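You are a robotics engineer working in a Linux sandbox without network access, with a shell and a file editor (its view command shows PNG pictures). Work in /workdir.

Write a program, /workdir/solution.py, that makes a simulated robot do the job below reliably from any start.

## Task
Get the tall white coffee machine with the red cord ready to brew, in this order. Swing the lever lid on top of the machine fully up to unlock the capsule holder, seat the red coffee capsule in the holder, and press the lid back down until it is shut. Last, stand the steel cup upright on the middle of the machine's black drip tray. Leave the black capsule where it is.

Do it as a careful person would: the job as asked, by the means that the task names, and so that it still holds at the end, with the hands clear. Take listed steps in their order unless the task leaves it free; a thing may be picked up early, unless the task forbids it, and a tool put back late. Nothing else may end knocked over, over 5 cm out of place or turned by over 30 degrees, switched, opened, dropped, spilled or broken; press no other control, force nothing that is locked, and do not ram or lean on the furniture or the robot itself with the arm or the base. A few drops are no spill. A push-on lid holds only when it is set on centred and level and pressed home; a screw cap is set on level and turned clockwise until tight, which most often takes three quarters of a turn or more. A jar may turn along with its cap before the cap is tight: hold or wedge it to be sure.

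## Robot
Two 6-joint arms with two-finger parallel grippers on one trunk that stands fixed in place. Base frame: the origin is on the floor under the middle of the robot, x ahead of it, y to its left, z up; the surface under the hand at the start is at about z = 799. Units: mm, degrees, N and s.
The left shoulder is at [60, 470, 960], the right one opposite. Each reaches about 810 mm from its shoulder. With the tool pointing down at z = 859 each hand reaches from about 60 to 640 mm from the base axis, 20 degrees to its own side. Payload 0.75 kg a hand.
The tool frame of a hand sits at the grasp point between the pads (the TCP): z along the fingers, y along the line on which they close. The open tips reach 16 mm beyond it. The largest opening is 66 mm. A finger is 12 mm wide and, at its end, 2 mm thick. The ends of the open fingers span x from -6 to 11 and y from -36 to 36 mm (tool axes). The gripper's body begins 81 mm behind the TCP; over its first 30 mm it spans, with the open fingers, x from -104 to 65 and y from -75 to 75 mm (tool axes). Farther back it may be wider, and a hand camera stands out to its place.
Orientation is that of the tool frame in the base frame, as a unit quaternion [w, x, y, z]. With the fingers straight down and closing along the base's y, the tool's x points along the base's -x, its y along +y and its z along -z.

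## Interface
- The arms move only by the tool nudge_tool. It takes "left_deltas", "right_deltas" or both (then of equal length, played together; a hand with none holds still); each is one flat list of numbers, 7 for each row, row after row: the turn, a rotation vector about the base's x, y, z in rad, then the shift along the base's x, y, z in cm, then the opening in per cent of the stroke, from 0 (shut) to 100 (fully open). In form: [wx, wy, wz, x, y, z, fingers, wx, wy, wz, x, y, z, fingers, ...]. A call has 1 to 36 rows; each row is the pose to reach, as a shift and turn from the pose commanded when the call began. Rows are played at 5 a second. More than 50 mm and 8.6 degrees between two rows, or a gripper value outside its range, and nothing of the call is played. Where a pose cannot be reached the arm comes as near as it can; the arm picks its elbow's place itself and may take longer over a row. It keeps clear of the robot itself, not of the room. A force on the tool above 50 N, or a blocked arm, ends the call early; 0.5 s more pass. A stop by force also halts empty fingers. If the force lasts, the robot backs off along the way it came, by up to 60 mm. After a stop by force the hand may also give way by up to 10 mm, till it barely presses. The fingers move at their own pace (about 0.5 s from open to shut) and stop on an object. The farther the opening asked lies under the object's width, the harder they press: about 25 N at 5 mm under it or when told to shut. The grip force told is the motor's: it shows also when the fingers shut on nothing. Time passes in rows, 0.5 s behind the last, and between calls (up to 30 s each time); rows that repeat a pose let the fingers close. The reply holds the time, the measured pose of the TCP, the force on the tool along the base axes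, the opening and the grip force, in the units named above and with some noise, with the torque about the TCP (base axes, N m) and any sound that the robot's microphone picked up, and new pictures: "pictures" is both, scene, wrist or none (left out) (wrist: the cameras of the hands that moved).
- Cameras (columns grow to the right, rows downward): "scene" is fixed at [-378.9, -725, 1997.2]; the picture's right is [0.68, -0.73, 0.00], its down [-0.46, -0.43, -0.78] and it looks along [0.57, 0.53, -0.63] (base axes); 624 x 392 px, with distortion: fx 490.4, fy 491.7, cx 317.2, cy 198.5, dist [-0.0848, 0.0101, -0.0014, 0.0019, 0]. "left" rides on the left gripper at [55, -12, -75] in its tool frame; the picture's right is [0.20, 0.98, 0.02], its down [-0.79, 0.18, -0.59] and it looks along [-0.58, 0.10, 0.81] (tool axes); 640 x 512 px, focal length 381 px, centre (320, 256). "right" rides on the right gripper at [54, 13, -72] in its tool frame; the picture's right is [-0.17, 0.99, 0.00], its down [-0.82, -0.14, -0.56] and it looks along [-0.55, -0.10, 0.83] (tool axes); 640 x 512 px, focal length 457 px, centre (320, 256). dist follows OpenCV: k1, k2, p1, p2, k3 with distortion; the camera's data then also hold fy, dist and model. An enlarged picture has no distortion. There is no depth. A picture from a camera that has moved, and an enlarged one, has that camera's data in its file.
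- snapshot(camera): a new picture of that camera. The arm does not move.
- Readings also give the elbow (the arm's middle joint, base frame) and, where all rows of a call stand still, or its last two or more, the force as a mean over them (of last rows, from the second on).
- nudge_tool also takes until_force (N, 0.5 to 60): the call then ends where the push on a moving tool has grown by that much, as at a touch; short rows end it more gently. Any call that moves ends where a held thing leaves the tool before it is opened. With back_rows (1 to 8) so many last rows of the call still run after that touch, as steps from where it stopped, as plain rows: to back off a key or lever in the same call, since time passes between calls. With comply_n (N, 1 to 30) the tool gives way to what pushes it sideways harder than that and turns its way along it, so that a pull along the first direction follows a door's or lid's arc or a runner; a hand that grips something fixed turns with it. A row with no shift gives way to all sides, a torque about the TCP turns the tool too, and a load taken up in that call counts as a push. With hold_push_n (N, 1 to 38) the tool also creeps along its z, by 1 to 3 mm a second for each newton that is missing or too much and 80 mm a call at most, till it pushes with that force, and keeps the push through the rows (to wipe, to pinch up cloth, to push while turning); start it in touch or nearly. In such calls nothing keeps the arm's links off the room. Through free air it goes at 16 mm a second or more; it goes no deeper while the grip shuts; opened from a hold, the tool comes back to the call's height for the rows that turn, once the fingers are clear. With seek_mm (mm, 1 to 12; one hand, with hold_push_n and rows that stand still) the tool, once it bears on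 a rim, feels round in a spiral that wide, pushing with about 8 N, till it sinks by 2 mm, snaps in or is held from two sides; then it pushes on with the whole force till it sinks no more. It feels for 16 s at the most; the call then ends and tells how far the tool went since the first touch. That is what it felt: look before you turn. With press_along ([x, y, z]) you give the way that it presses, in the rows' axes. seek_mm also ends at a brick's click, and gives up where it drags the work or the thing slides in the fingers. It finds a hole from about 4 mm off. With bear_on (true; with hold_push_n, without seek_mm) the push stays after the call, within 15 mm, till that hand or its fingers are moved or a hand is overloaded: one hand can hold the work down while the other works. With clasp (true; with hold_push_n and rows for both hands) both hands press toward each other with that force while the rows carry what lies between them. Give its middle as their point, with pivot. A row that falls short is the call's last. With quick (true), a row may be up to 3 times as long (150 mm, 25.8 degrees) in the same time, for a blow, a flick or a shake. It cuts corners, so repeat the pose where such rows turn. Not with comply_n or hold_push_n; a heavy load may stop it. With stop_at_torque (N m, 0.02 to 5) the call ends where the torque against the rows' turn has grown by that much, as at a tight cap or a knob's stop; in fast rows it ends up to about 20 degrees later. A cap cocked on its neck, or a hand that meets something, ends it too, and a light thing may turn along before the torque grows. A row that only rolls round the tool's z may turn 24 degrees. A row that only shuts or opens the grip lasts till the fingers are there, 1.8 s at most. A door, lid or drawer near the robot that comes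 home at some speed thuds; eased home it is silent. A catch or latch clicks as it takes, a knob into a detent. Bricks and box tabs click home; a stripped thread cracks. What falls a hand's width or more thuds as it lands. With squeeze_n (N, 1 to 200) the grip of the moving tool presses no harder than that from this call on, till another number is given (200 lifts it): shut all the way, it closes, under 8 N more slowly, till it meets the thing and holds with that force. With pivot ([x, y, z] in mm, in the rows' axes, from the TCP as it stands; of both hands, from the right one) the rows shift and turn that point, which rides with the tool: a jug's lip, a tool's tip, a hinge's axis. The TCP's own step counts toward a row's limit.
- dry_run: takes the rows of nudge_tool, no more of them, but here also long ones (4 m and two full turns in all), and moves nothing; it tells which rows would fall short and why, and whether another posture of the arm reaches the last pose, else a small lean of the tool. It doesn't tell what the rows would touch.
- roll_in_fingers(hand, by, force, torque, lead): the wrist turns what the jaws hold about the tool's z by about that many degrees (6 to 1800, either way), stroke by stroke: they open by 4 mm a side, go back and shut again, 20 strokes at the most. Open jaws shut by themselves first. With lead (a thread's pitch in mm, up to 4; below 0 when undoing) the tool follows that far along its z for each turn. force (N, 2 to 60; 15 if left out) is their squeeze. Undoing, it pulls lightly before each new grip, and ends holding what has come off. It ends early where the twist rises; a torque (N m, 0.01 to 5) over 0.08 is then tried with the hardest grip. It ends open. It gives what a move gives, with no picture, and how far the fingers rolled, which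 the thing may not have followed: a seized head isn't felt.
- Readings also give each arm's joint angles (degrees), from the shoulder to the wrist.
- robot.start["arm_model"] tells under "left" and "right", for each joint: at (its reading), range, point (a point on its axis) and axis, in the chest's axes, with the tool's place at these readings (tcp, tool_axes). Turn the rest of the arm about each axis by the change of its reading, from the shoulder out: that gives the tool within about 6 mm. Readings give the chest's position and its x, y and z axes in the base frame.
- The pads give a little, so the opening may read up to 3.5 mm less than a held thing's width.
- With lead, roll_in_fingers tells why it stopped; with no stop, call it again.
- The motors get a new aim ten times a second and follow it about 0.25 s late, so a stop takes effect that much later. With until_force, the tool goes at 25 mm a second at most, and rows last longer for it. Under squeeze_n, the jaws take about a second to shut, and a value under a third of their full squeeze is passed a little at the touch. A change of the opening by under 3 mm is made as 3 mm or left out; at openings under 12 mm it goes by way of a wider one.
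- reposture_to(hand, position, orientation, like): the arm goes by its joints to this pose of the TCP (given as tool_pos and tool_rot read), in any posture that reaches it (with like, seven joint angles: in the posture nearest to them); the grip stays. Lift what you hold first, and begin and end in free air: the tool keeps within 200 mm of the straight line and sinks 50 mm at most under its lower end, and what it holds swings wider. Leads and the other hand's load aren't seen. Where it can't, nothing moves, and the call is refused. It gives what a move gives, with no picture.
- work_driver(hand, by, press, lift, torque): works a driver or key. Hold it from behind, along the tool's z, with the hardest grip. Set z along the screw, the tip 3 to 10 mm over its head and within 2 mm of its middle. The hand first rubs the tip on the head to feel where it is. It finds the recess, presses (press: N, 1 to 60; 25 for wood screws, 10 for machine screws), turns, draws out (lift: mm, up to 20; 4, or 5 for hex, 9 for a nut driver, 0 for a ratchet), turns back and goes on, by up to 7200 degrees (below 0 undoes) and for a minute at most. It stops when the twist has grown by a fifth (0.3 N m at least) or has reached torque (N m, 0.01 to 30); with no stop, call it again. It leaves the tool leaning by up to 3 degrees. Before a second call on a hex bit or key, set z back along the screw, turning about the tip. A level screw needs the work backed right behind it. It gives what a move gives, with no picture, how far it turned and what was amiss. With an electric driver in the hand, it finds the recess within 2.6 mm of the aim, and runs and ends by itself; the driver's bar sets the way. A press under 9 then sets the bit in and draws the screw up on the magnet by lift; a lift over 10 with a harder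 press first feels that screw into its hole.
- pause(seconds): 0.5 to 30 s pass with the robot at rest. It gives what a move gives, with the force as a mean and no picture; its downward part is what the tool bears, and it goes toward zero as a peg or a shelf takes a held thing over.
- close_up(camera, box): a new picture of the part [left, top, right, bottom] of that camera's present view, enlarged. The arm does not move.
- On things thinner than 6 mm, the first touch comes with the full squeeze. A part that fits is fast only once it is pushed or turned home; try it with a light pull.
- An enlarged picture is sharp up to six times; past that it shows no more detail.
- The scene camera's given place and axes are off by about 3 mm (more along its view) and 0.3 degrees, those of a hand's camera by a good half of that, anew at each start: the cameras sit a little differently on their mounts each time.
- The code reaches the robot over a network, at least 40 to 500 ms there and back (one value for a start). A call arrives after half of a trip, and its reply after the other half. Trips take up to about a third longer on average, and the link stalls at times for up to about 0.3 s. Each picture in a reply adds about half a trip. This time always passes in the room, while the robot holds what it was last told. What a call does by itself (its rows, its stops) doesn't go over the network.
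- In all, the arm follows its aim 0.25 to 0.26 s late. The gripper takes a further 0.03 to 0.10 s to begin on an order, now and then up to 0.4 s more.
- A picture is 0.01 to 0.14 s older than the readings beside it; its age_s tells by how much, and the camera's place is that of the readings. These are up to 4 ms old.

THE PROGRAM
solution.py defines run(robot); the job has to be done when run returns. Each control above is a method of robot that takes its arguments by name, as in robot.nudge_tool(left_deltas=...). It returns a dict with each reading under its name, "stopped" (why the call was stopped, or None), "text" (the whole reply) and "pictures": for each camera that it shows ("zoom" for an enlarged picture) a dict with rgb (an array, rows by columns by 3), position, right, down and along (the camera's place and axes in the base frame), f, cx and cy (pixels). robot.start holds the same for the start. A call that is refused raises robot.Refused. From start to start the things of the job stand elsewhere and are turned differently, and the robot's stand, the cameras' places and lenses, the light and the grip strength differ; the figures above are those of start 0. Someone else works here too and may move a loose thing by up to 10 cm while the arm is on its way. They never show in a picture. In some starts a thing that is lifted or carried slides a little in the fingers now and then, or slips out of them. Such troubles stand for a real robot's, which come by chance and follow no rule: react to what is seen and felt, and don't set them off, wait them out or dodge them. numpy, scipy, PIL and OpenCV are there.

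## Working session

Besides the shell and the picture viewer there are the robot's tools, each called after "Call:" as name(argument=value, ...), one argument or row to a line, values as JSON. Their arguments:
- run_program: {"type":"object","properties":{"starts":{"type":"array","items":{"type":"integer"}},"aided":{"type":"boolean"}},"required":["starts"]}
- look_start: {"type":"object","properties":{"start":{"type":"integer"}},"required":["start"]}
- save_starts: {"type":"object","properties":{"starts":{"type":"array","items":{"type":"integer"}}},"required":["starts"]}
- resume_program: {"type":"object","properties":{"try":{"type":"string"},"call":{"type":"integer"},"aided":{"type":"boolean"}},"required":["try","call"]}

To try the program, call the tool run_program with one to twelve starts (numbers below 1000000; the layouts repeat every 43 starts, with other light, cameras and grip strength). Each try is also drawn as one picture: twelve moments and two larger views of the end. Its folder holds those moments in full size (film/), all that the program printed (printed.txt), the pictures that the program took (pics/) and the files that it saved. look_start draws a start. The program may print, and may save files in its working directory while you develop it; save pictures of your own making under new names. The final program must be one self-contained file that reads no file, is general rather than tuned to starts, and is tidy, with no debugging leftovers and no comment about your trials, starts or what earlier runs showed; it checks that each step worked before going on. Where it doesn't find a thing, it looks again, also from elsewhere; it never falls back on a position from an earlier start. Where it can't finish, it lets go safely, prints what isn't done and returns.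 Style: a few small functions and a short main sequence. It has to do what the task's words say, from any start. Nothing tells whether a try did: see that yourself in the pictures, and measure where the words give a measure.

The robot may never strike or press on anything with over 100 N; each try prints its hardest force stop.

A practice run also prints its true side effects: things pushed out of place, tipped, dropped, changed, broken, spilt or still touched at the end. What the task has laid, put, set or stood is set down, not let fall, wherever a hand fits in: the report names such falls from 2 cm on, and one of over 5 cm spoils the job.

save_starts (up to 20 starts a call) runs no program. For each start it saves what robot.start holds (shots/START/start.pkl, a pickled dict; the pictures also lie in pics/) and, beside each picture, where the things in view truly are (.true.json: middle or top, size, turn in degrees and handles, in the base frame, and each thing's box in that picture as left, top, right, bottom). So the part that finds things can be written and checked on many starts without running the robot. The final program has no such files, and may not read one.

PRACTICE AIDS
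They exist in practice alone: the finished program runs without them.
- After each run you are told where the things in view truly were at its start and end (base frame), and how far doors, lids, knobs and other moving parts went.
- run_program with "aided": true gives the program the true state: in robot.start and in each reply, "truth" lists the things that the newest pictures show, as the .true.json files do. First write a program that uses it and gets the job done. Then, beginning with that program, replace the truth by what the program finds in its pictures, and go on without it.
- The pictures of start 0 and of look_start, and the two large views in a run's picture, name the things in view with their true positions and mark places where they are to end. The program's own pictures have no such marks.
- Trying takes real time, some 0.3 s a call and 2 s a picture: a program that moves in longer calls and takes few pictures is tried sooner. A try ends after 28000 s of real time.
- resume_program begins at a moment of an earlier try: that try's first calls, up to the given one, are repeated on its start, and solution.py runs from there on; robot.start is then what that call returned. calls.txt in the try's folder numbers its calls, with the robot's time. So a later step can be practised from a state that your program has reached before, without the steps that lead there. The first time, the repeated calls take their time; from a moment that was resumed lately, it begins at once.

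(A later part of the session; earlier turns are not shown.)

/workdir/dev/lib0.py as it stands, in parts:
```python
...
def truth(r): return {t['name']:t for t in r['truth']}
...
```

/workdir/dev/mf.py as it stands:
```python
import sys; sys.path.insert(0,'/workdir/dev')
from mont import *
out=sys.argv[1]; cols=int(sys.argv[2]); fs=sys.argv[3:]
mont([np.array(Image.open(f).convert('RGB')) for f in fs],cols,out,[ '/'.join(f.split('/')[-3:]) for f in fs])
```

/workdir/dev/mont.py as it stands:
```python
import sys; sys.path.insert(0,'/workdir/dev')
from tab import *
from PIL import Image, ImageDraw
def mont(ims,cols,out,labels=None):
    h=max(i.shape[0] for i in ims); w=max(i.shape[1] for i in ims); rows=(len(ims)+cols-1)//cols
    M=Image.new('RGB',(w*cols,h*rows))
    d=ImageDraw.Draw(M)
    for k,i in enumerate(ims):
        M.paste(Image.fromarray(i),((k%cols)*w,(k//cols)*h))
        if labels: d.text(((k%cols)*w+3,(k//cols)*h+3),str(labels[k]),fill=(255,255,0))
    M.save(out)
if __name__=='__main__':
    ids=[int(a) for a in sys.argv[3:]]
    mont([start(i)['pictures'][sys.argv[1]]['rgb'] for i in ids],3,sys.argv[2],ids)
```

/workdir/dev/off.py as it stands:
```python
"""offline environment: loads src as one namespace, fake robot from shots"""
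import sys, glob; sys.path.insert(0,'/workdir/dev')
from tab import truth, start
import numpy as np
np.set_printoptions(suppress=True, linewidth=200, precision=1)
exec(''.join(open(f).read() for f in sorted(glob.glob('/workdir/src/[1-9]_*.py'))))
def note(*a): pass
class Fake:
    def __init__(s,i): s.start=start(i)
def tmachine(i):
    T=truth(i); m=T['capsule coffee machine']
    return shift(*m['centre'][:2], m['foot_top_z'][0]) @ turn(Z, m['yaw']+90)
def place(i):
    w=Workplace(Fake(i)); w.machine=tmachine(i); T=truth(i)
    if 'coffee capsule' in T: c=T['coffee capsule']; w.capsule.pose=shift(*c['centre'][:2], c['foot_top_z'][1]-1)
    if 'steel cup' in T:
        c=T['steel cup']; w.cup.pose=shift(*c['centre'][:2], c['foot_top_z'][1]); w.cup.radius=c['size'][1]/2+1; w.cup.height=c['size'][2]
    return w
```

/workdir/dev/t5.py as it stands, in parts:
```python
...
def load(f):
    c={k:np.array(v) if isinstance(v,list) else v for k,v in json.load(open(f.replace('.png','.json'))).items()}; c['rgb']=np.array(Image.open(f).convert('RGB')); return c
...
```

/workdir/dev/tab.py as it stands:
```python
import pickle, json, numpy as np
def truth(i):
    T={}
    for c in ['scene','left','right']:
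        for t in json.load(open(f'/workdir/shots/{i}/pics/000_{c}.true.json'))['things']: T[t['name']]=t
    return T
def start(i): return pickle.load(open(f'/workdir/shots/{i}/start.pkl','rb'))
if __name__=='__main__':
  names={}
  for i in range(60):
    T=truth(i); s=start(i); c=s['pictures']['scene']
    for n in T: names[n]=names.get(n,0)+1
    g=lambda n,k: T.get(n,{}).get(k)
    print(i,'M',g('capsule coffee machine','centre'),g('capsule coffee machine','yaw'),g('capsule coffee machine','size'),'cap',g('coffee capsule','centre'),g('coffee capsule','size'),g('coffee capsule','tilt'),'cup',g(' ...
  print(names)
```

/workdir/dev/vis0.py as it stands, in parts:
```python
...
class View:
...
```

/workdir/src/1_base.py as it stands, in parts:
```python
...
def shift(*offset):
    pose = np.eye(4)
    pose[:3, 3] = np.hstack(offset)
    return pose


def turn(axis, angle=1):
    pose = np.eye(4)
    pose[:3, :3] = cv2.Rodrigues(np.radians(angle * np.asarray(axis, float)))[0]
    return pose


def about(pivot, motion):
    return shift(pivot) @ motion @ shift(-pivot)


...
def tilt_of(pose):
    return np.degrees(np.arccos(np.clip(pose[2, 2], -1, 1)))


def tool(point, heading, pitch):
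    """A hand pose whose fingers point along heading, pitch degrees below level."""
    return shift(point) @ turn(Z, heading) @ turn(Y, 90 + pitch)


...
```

```bash
cd /workdir && sed -n '1,/OPENED/p' runs/017_start21/log.txt | cut -c1-170;  sed -n '/lid angle/,/OPENED/p' runs/017_start0/log.txt | cut -c1-170; python3 - <<'EOF'
import pickle
for s in (21,0):
    A,_=pickle.load(open(f'/workdir/runs/017_start{s}/truth.pkl','rb'))
    print([(n,t['centre'][:2]) for n,T in A.items() for t in T if t['name']=='capsule coffee machine'])
EOF
```

```text
0  travel left [0] -3.2
1   mv l 11 [189.4 470.4 993.2] e [-0.8 0.3 1.3] q [1 -62 147 -1 75 1] F [7 -2 9] 66.0
1  travel right [0] -3.2
2   mv r 12 [101.8 -593.5 992.8] e [0.5 -0.1 0.9] q [-70 -62 147 -1 75 2] F [-1 -7 7] 66.0
4 scene machine [499.6 -783.3 816.5] -29.6 0.83
4 c=[481 -787 962] t=0 a=4
6 spot red capsule [707.2 -298.5 841.8] stretch% 98.4
9 spot steel cup [732 -209.8 894.8] stretch% 106.8
9 bystanders [-8 428]
9  travel right [0] -4.1
10   mv r 12 [286.7 -626.4 1179.4] e [0.4 0.8 1.1] q [-35 -18 86 1 102 -5] F [-8 4 -13] 66.0
12   sight 0.95
12   correct r [7 5.2 8.1 1.6 2.2 -1.5] -> [-0.2 0.4 -0.1 -0.1 2.1 1.2 23.1 -0.1 17.5]
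12  travel right [0] -37.0
13   mv r 12 [253.5 -670.3 1007.3] e [0.4 1.2 1.3] q [-76 -32 143 46 54 -86] F [3 -12 2] 66.0
15   sight 0.98
15   correct r [-3.5 -4.4 2.7 -0.1 0.6 -0.9] -> [-0.9 0.9 -0.1 0.1 1.5 0.7 22.7 2.1 21.7]
15  travel right [0] -45.5
16   mv r 12 [285.9 -627.6 1179.9] e [-0.5 -0.4 1.7] q [-38 -23 94 1 97 -10] F [-8 4 -12] 66.0
18   sight 1.0
18   correct r [-0.8 0.9 -1.3 0 0.5 -0 ] -> [-1.1 1 -0.1 0.1 1.7 0.4 23.5 3.2 21.6]
18 lid angle 0.0 0.3429657 c=[442 -764 1144] n=-0 a=18
18  travel right [0] -7.3
19   mv r 20 [318.2 -708.2 1154.1] e [0.1 1.4 1.8] q [-77 -28 136 91 62 -108] F [3 -11 3] 66.0
20   mv r 6 [351.5 -715.6 1150.5] e [-0.4 1.9 2.4] q [-69 -24 134 96 55 -112] F [-6 9 -5] 66.0
22   correct r [8.9 4 2.2 1.3 -0.4 0.5] -> [-0.7 1.1 -0.5 -0.1 2.2 0.9 27.7 3 21.6]
23   fingers 0 0.0
24   mv r 8 [391.1 -726.4 1144.7] e [0.5 0.1 1.4] q [-62 -19 131 101 48 -116] F [-9 9 -2] 0.0
25   mv r 33 [542.1 -807.5 1293.4] e [-0.1 -0.2 1.4] q [-40 2 80 37 16 -38] F [-12 9 -8] 0.0
26   mv r 9 [481.6 -772.4 1310.8] e [-0.2 0.5 2.1] q [-42 -11 91 41 18 -42] F [11 -10 6] 0.0
26  travel right [0] -2.0
27   mv r 9 [372.7 -690.9 1206.1] e [0 -1.2 0.9] q [-43 -25 101 11 58 -16] F [9 -8 7] 65.9
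29   sight 1.0
29   correct r [0.7 2.8 -1.4 0.3 -1 -0 ] -> [-0.4 1.1 -0.5 0.1 2.3 1.2 26.7 3.4 20.2]
29 lid angle 103.5 0.2065891 c=[521 -810 1203] n=99.8 a=29
29 OPENED
18 lid angle 0.5 0.34839982 c=[554 -216 1143] n=-0 a=18
18  travel right [1] -5.4
19   mv r 18 [400.3 -233.5 1183.3] e [-0.1 0.4 0.6] q [57 -14 115 -90 56 100] F [9 10 3] 66.0
20   mv r 2 [398.7 -234.1 1130.8] e [-0.7 0.6 0.2] q [57 -12 123 -97 57 113] F [0 0 7] 66.0
21   mv r 6 [433.8 -232.5 1126.4] e [-0.4 0 0 ] q [51 -7 119 -100 52 114] F [-10 -9 -3] 66.0
23   correct r [4.5 -0.4 2.8 -0 1.7 0.5] -> [0.5 1.1 0.2 -1.4 -2.5 0.4 -8.2 -13 3.5]
24   fingers 0 0.0
25   mv r 8 [474.3 -229.7 1123 ] e [0.5 0.4 1.5] q [47 -2 114 -103 47 117] F [-10 -8 -2] 0.0
26   mv r 33 [644.9 -225.8 1270.4] e [-1.2 -0.4 1.2] q [32 24 49 -55 41 53] F [-24 -14 -12] 0.0
27   mv r 9 [576.5 -227.4 1285.7] e [-0.1 -0.4 0 ] q [37 10 66 -63 43 62] F [18 11 9] 0.0
27  travel right [0] -2.0
28   mv r 8 [451.3 -223 1194.5] e [1.7 0 2.3] q [45 1 74 -32 72 46] F [12 12 7] 65.7
30   sight 0.99
30   correct r [0.7 -2.9 -3 0 -0.4 0.7] -> [0.5 1.2 0.1 -1.6 -2.3 0.3 -7.4 -14.8 0.9]
30 lid angle 103.0 0.20035368 c=[645 -212 1202] n=100 a=30
30 OPENED
[(0, [481.0, -787.0]), (1, [481.0, -787.0]), (2, [481.0, -787.0]), (3, [481.0, -787.0]), (4, [481.0, -787.0]), (5, [481.0, -787.0]), (6, [481.0, -787.0]), (7, [481.0, -787.0]), (8, [481.0, -787.0]), (9, [481.0, -787.0]), (10, [481.0, -787.0]), (11, [481.0, -787.0]), (12, [481.0, -787.0]), (13, [481.0, -787.0]), (14, [481.0, -787.0]), (15, [481.0, -787.0]), (16, [481.0, -787.0]), (17, [481.0, -787.0]), (18, [481.0, -787.0]), (19, [481.0, -787.0]), (20, [481.0, -787.0]), (21, [481.0, -787.0]), (22, [481.0, -787.0]), (23, [481.0, -787.0]), (24, [481.0, -787.0]), (25, [481.0, -788.0]), (26, [481.0, -788.0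]), (27, [481.0, -788.0]), (28, [481.0, -788.0]), (29, [481.0, -788.0]), (43, [481.0, -788.0]), (44, [481.0, -788.0]), (45, [481.0, -788.0]), (46, [481.0, -788.0]), (47, [481.0, -788.0]), (48, [481.0, -788.0]), (49, [481.0, -788.0]), (50, [481.0, -788.0]), (51, [481.0, -788.0]), (52, [481.0, -788.0]), (53, [481.0, -788.0]), (54, [481.0, -788.0]), (55, [481.0, -788.0]), (56, [481.0, -788.0]), (57, [481.0, -788.0]), (58, [481.0, -788.0]), (59, [481.0, -788.0]), (60, [474.0, -783.0]), (61, [474.0, -783.0]), (62, [474.0, -783.0]), (63, [474.0, -783.0]), (64, [474.0, -783.0]), (65, [474.0, -783.0]), (66, [474.0, -783.0]), (67, [474.0, -783.0]), (68, [474.0, -783.0]), (69, [474.0, -783.0]), (70, [474.0, -783.0]), (71, [474.0, -783.0]), (72, [473.0, -783.0]), (73, [473.0, -783.0]), (74, [473.0, -783.0]), (75, [473.0, -783.0]), (76, [473.0, -783.0]), (77, [473.0, -783.0]), (78, [473.0, -783.0]), (79, [473.0, -783.0]), (80, [473.0, -783.0]), (81, [473.0, -783.0]), (82, [473.0, -783.0]), (97, [473.0, -783.0]), (98, [473.0, -783.0]), (99, [473.0, -783.0]), (100, [473.0, -783.0]), (101, [473.0, -783.0]), (102, [473.0, -783.0]), (103, [473.0, -783.0]), (104, [473.0, -783.0]), (105, [473.0, -783.0]), (106, [473.0, -783.0]), (107, [473.0, -783.0]), (108, [473.0, -783.0]), (109, [473.0, -783.0]), (110, [473.0, -783.0]), (111, [473.0, -783.0]), (112, [473.0, -783.0]), (113, [473.0, -783.0]), (114, [473.0, -783.0]), (115, [473.0, -783.0]), (116, [473.0, -783.0])]
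[(0, [599.0, -215.0]), (1, [599.0, -215.0]), (10, [599.0, -215.0]), (11, [599.0, -215.0]), (12, [599.0, -215.0]), (13, [599.0, -215.0]), (14, [599.0, -215.0]), (15, [599.0, -215.0]), (16, [599.0, -215.0]), (17, [599.0, -215.0]), (18, [599.0, -215.0]), (19, [599.0, -215.0]), (20, [599.0, -215.0]), (21, [599.0, -215.0]), (22, [599.0, -215.0]), (23, [599.0, -215.0]), (24, [599.0, -215.0]), (25, [599.0, -215.0]), (26, [599.0, -213.0]), (27, [599.0, -213.0]), (28, [599.0, -213.0]), (29, [599.0, -213.0]), (30, [599.0, -213.0]), (47, [599.0, -213.0]), (48, [599.0, -213.0]), (49, [599.0, -213.0]), (50, [599.0, -213.0]), (51, [599.0, -213.0]), (52, [599.0, -213.0]), (53, [599.0, -213.0]), (54, [599.0, -213.0]), (55, [599.0, -213.0]), (56, [599.0, -213.0]), (57, [599.0, -213.0]), (59, [599.0, -213.0]), (60, [599.0, -213.0]), (61, [599.0, -213.0]), (62, [599.0, -213.0]), (63, [599.0, -213.0]), (64, [599.0, -213.0]), (65, [599.0, -213.0]), (66, [599.0, -213.0]), (67, [599.0, -213.0]), (68, [599.0, -213.0]), (69, [599.0, -213.0]), (70, [599.0, -213.0]), (71, [599.0, -213.0]), (72, [599.0, -213.0]), (73, [599.0, -213.0]), (74, [599.0, -213.0]), (75, [599.0, -213.0]), (76, [599.0, -213.0]), (77, [599.0, -213.0]), (78, [599.0, -213.0]), (79, [599.0, -213.0]), (80, [599.0, -213.0]), (81, [599.0, -213.0]), (82, [599.0, -213.0]), (83, [599.0, -213.0]), (84, [599.0, -213.0]), (85, [599.0, -213.0]), (86, [599.0, -213.0]), (87, [599.0, -213.0]), (88, [599.0, -213.0]), (89, [599.0, -213.0]), (90, [599.0, -213.0]), (91, [599.0, -213.0])]
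```

```bash
cd /workdir && sed -n '/^4[3-9] /,/SEATED/p' runs/017_start21/log.txt | cut -c1-170; grep -h 'fingers' runs/01[57]_*/log.txt | awk '{printf "%s/%s ", $3, $4}'; python3 - <<'EOF'
import pickle
for s in (21,):
    A,_=pickle.load(open(f'/workdir/runs/017_start{s}/truth.pkl','rb'))
    print([(n,t['centre'],t['tilt']) for n,T in A.items() for t in T if t['name']=='coffee capsule' and 50<n<63])
EOF
```

```text
43   mv r 24 [420.4 -384.3 1015.7] e [-0.9 -1.1 -0.3] q [15 -20 129 -1 37 -2] F [12 5 2] 36.7
44   mv r 25 [363.3 -694 1198 ] e [1.7 -0 -0.7] q [-43 -20 94 8 71 -16] F [-1 2 -10] 36.7
45   mv r 6 [395.1 -727.2 1202.9] e [0.2 -1.3 1.1] q [-44 -11 85 8 70 -16] F [-8 10 -12] 36.7
47 hold 36.7 [4.6 2 3 ] False c=[372 -724 1169] t=4 a=47
47   sight 0.97
47   correct r [-1.3 1.5 -4.2 -0.3 -0.1 0.1] -> [-0.3 0.3 0.3 0.2 2.1 1.3 27.8 1 19.2]
48   mv r 10 [455.2 -759.3 1173.6] e [-0.6 1.3 0.8] q [-41 1 77 6 67 -13] F [-12 9 -10] 36.7
49   mv r 1 [456.6 -760.5 1173.7] e [0.8 0.1 0.9] q [-41 1 77 6 66 -13] F [-4 5 -1] 36.7
51 hold 36.7 [4.6 2 3 ] False c=[435 -759 1144] t=4 a=51
51   sight 1.0
51   correct r [-0.3 1.3 -1.2 -1.2 -0.7 -0.1] -> [-0.3 0.3 0.2 0.2 2 1.4 27.1 2.5 17.7]
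52   mv r 2 [456.2 -761 1159.2] e [0.4 -0.5 2.3] q [-41 1 80 7 64 -14] F [14 -12 8] 36.7
53   mv r 1 [455.7 -762.1 1154.8] e [-0.1 -1.6 1 ] q [-41 1 81 7 63 -14] F [12 -12 10] 36.7
54   mv r 1 [455.5 -761 1151.4] e [-0.2 -0.5 0.5] q [-41 0 81 7 62 -14] F [14 -12 9] 36.7
55   mv r 1 [455.6 -761.4 1148.4] e [-0.1 -0.8 0.5] q [-41 0 82 7 62 -14] F [14 -12 9] 36.7
56   mv r 1 [455.1 -760.9 1148.2] e [-0.8 -0.3 3.4] q [-41 0 83 7 61 -14] F [12 -12 10] 36.7
57   mv r 1 [455.1 -760.8 1148.2] e [-0.8 -0.2 6.4] q [-41 0 83 7 60 -14] F [11 -10 10] 36.7
58   mv r 1 [455.3 -760.8 1148.1] e [0.2 0 -0.1] q [-41 0 83 7 60 -14] F [1 -3 2] 36.7
58 SEAT -3.8
59   fingers 66.0 39.4
60   mv r 10 [428.3 -744.3 1209.8] e [0.1 0.7 1.5] q [-42 -4 75 7 72 -13] F [1 0 -9] 65.8
62   sight 1.0
62   correct r [7.4 -3.9 0.2 -0.1 -0.2 -0.1] -> [-0.3 0.3 0.3 0.3 1.4 1.4 32.2 -0 17 ]
62 seated [-2 -0.3 -3.9] 0.91 c=[427 -756 1118] t=0 a=62 t=[438 -762 1105] a=59
62 SEATED
0/0.0 0/36.5 66.0/66.1 0/35.7 66.0/65.8 0/0.0 0/37.3 66.0/65.6 0/35.9 66.0/65.6 0/35.6 66.0/65.6 0/0.0 0/35.7 66.0/65.7 0/37.4 66.0/66.0 0/0.0 0/36.2 66.0/39.1 0/35.7 66.0/65.5 0/0.0 0/37.3 66.0/39.4 0/35.5 66.0/65.6 0/5.3 50/49.9 0/0.0 0/37.0 66.0/65.9 0/36.2 66.0/35.6 0/35.6 66.0/65.6 0/4.9 50/50.0 0/4.3 50/50.0 [(51, [435.0, -759.0, 1144.0], 4), (52, [435.0, -761.0, 1130.0], 4), (53, [435.0, -762.0, 1126.0], 4), (54, [434.0, -761.0, 1122.0], 4), (55, [435.0, -762.0, 1119.0], 4), (56, [434.0, -761.0, 1119.0], 4), (57, [434.0, -761.0, 1119.0], 5), (58, [434.0, -761.0, 1119.0], 5), (59, [434.0, -761.0, 1118.0], 0), (60, [427.0, -756.0, 1118.0], 0), (61, [427.0, -756.0, 1118.0], 0), (62, [427.0, -756.0, 1118.0], 0)]
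```

```bash
cd /workdir && cat > dev/kp.py <<'EOF'
from off import *
import pickle
def mkview(d):
    v=View(dict(rgb=cv2.imdecode(d['rgb'],1),position=d['eye'],right=d['axes'][0],down=d['axes'][1],along=d['axes'][2],f=d['focal'][0],fy=d['focal'][1],cx=d['centre'][0]+.5,cy=d['centre'][1]+.5,dist=d['dist']))
    v.hidden=np.unpackbits(d['hidden'])[:v.hidden.size].reshape(v.hidden.shape)>0; v.img=cv2.imdecode(d['rgb'],1); return v
def kept(pat,tag):
    for f in sorted(glob.glob(f'/workdir/runs/{pat}/truth.pkl')):
        A,K=pickle.load(open(f,'rb'))
        for n,t,a in K or []:
            if t==tag: yield f.split('/')[-2],n,(A or {}).get(n,[]),[mkview(x) if isinstance(x,dict) else x for x in a]
def draw(v,pose,parts,text='',col=(0,255,0),im=None):
    im=np.ascontiguousarray(v.img.copy()) if im is None else im
    if pose is not None:
        for u in v.pixels(contour(v,pose,parts)[0]): cv2.circle(im,tuple(u.round().astype(int)),1,col,-1)
    cv2.putText(im,text,(5,500),0,.8,(255,255,0),2); return im
def mont(ims,cols,out='m1.png',k=1):
    ims=[cv2.resize(i,None,fx=k,fy=k,interpolation=cv2.INTER_AREA) for i in ims]; h=max(i.shape[0] for i in ims); w=max(i.shape[1] for i in ims)
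    M=np.zeros((h*-(-len(ims)//cols),w*cols,3),'u1')
    for j,i in enumerate(ims): M[j//cols*h:j//cols*h+i.shape[0],j%cols*w:j%cols*w+i.shape[1]]=i
    cv2.imwrite('/workdir/dev/'+out,M[...,::-1])
EOF
cat > dev/t10.py <<'EOF'
from kp import *
print({tuple(truth(i).get('coffee capsule',{}).get('size',[])) for i in range(60)})
ims=[]
for run,n,T,(name,side,v,pose,at,gap,rad) in kept('017*','hold'):
    if 'caps' not in name: continue
    v=v.moved(np.linalg.inv(pose)); im=v.channel((-.8,1,0)); out=[]
    g0=at.copy(); g0[:3,3]=(4,0,4); g0[:3,:3]=np.linalg.inv(tool(np.zeros(3),0,tilt_of(pose)-90))[:3,:3]
    for r,dz in product((-10,0,10),(-5,0,5)):
        g=shift(dz*g0[:3,2])@about(g0[:3,3],turn(Y,r))@g0
        p,s=fit(v,im,g,CAPSULE_PARTS,(4,2,4,1,5,.1),(24,16,10,5,3))
        out.append((s,p))
    out.sort(key=lambda o:-o[0]); f=lambda p:np.r_[p[:3,3],np.degrees(np.cross(pose[2,:3],p[:3,2]))[:2]]
    print(run,n,side[0],gap,[t['tilt'] for t in T if t['name']=='coffee capsule'][:1],*[f'{s:.2f} {f(p)}' for s,p in (out[0],out[4],out[8])])
    ims.append(draw(v,out[0][1],CAPSULE_PARTS,f'{run} {n}')[20:340,120:520])
mont(ims,4)
EOF
cd dev && python3 t10.py
```

```text
{(39.0, 39.0, 28.0)}
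017_start0 46 l 35.7 [0] 1.00 [4.9 0.9 3.7 0.8 0.8] 1.00 [4.9 0.9 3.7 0.8 0.6] 1.00 [4.9 0.9 3.7 0.8 0.9]
017_start0 49 l 35.7 [2] 1.00 [ 4.9  1.2  3.9 -0.1 -0.7] 1.00 [ 4.9  1.2  3.8  0.1 -0.5] 1.00 [ 4.9  1.2  3.8 -0.  -0.5]
017_start0 72 r 37.4 [1] 1.00 [ 4.   1.   3.  -0.4  1.3] 1.00 [ 4.   1.   3.  -0.4  1.3] 0.58 [ 1.   0.4 11.8 -1.5 20. ]
017_start0 77 r 37.4 [1] 1.00 [ 4.2  1.   2.9 -0.1  1.2] 1.00 [ 4.2  1.   2.9 -0.1  1.3] 0.46 [ 11.1   2.7 -10.9   0.9 -14.7]
017_start0 80 r 37.3 [1] 0.95 [ 4.4  1.   2.9 -0.3  2.4] 0.95 [ 4.4  1.   2.9 -0.3  2.4] 0.55 [  9.5   3.4  -7.6   3.1 -10.2]
017_start10 43 r 36.2 [1] 1.00 [ 5.   1.4  1.9 -0.   0.9] 1.00 [ 4.9  1.4  1.9 -0.   0.9] 0.45 [ 1.7  1.4 11.2  0.8 17.7]
017_start10 48 r 36.2 [2] 0.99 [ 4.8  1.5  2.5  0.2 -0.7] 0.99 [ 4.8  1.5  2.6  0.3 -0.7] 0.43 [ 1.2  0.9 12.9  0.7 15.4]
017_start10 53 r 36.2 [1] 0.99 [ 4.9  1.6  1.2 -1.   2.4] 0.98 [ 4.9  1.6  1.2 -1.1  2.4] 0.41 [ 2.   1.7  9.9  0.1 19.1]
017_start21 42 r 37.3 [0] 1.00 [4.6 2.  3.  1.1 2.1] 1.00 [4.6 2.  3.  1.  2.2] 0.38 [ 1.7  0.9 11.1 -0.9 18. ]
017_start21 47 r 36.7 [4] 0.99 [ 4.8  2.6  2.4  3.4 -1.6] 0.98 [ 4.8  2.6  2.4  3.4 -1.6] 0.42 [ 12.5   3.  -13.2   0.9 -21.5]
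017_start21 51 r 36.7 [4] 0.99 [4.4 2.7 1.4 3.3 0.3] 0.99 [4.4 2.7 1.4 3.3 0.2] 0.44 [ 10.    2.2  -8.9   0.8 -16.4]
017_start3 41 l 36.7 [1] 1.00 [ 7.4 -0.2  3.3  0.1 -1. ] 1.00 [ 7.4 -0.2  3.3  0.1 -0.9] 0.00 [  7.3   1.4 -11.9  -0.   -6.9]
017_start3 44 l 34.6 [4] 1.00 [ 8.1 -0.7 -2.7  0.6 -4.1] 1.00 [ 8.1 -0.7 -2.7  0.6 -4.1] 0.37 [-3.2  0.7 24.3 -0.1 28.5]
017_start3 68 r 36.2 [0] 1.00 [ 4.3  1.8  2.3 -0.1  2.1] 1.00 [ 4.3  1.8  2.3 -0.1  2.2] 0.46 [ 1.7  1.3  8.8 -0.6 13.9]
017_start3 73 r 34.8 [2] 1.00 [ 4.7  1.5 -1.2  0.7  3.3] 1.00 [ 4.7  1.6 -1.2  0.8  3.3] 0.30 [ 7.2  0.2 14.2  1.3  5.2]
017_start3 76 r 34.8 [2] 1.00 [ 4.8  1.9 -1.9  0.5  5.3] 1.00 [ 4.8  1.9 -1.9  0.5  5.4] 0.54 [ 3.4  1.4  2.1 -0.5 13.9]
```

View /workdir/dev/m1.png

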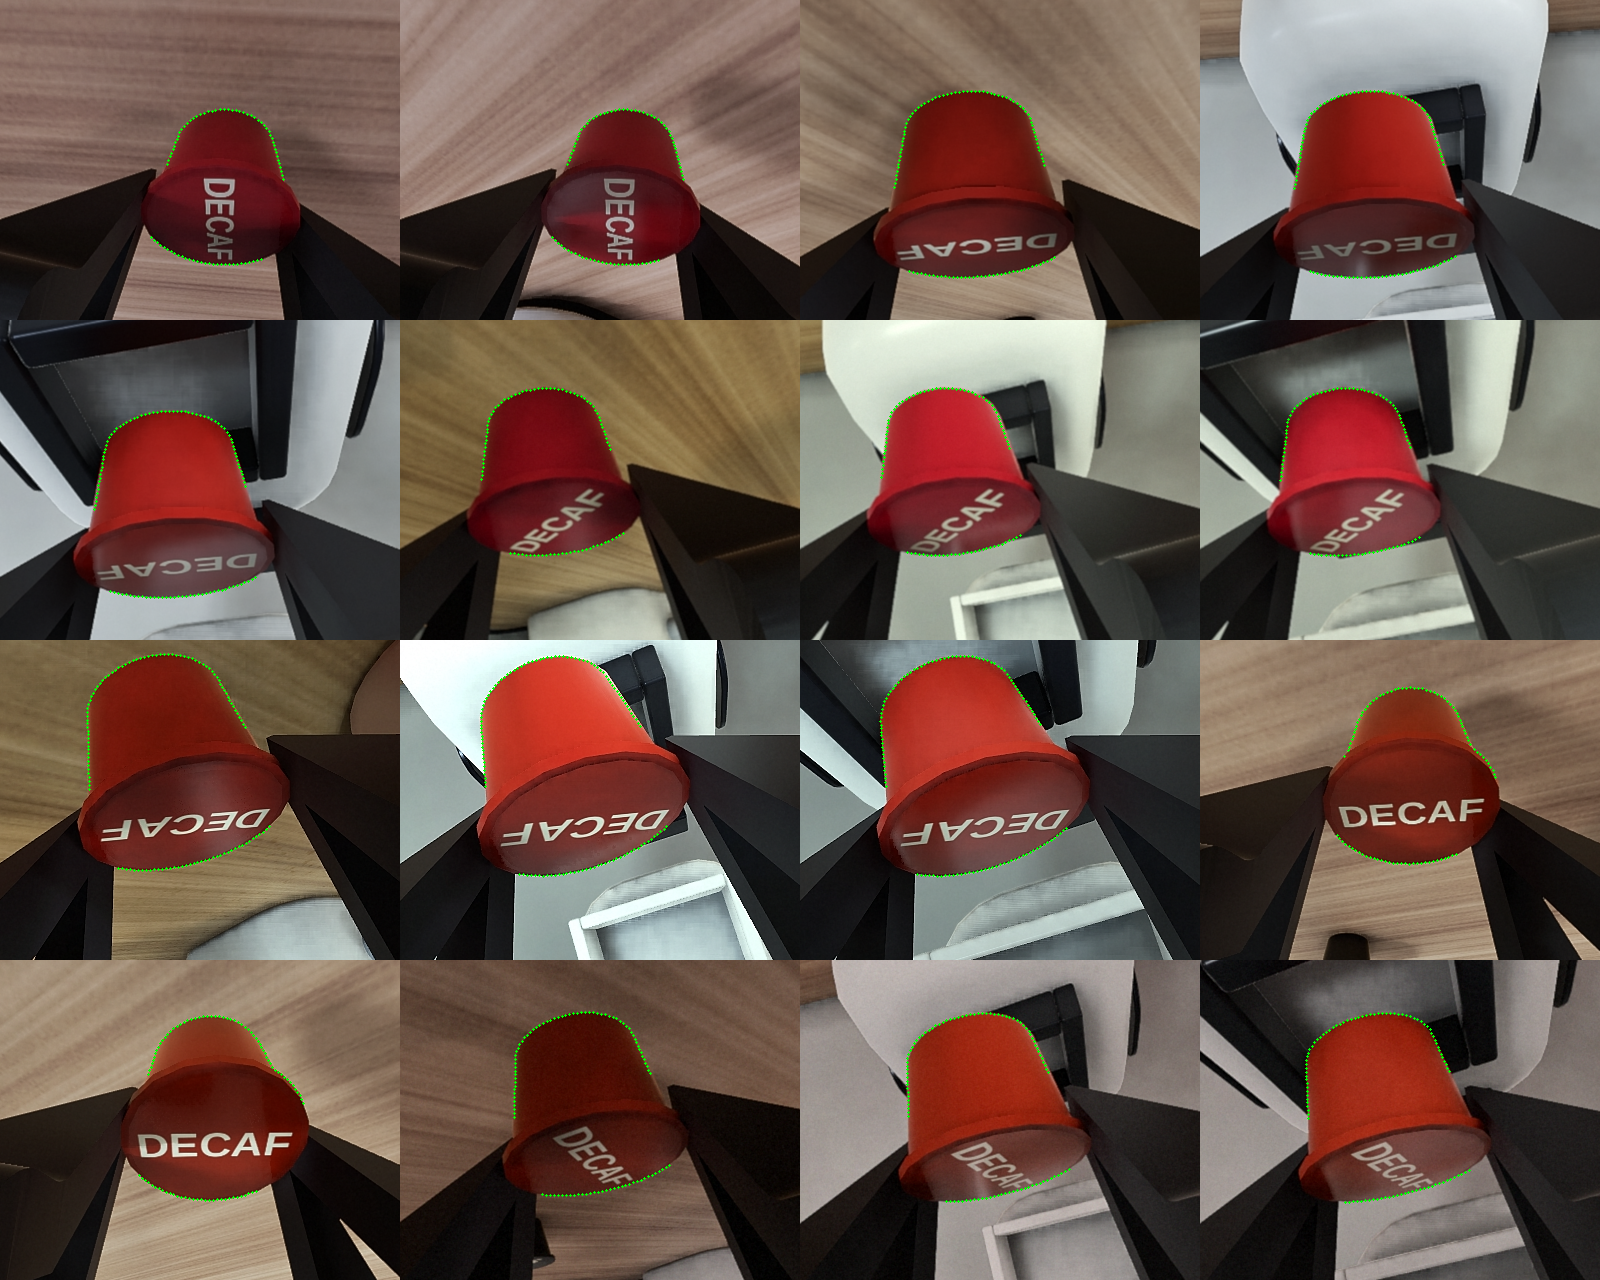

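```bash
cd /workdir && python3 dev/mf.py dev/m1.png 3 runs/017_start3/ov_120_028.jpg runs/017_start3/ov_138_031.jpg runs/017_start3/ov_144_032.jpg runs/017_start3/ov_148_033.jpg runs/017_start3/ov_165_035.jpg $(ls runs/017_start21/ov_095* runs/017_start21/ov_100*) $(ls runs/017_start21/ov_116* | tail -1) $(ls runs/017_start21/pics/*right.png | tail -1)
```

```text
(no output)
```

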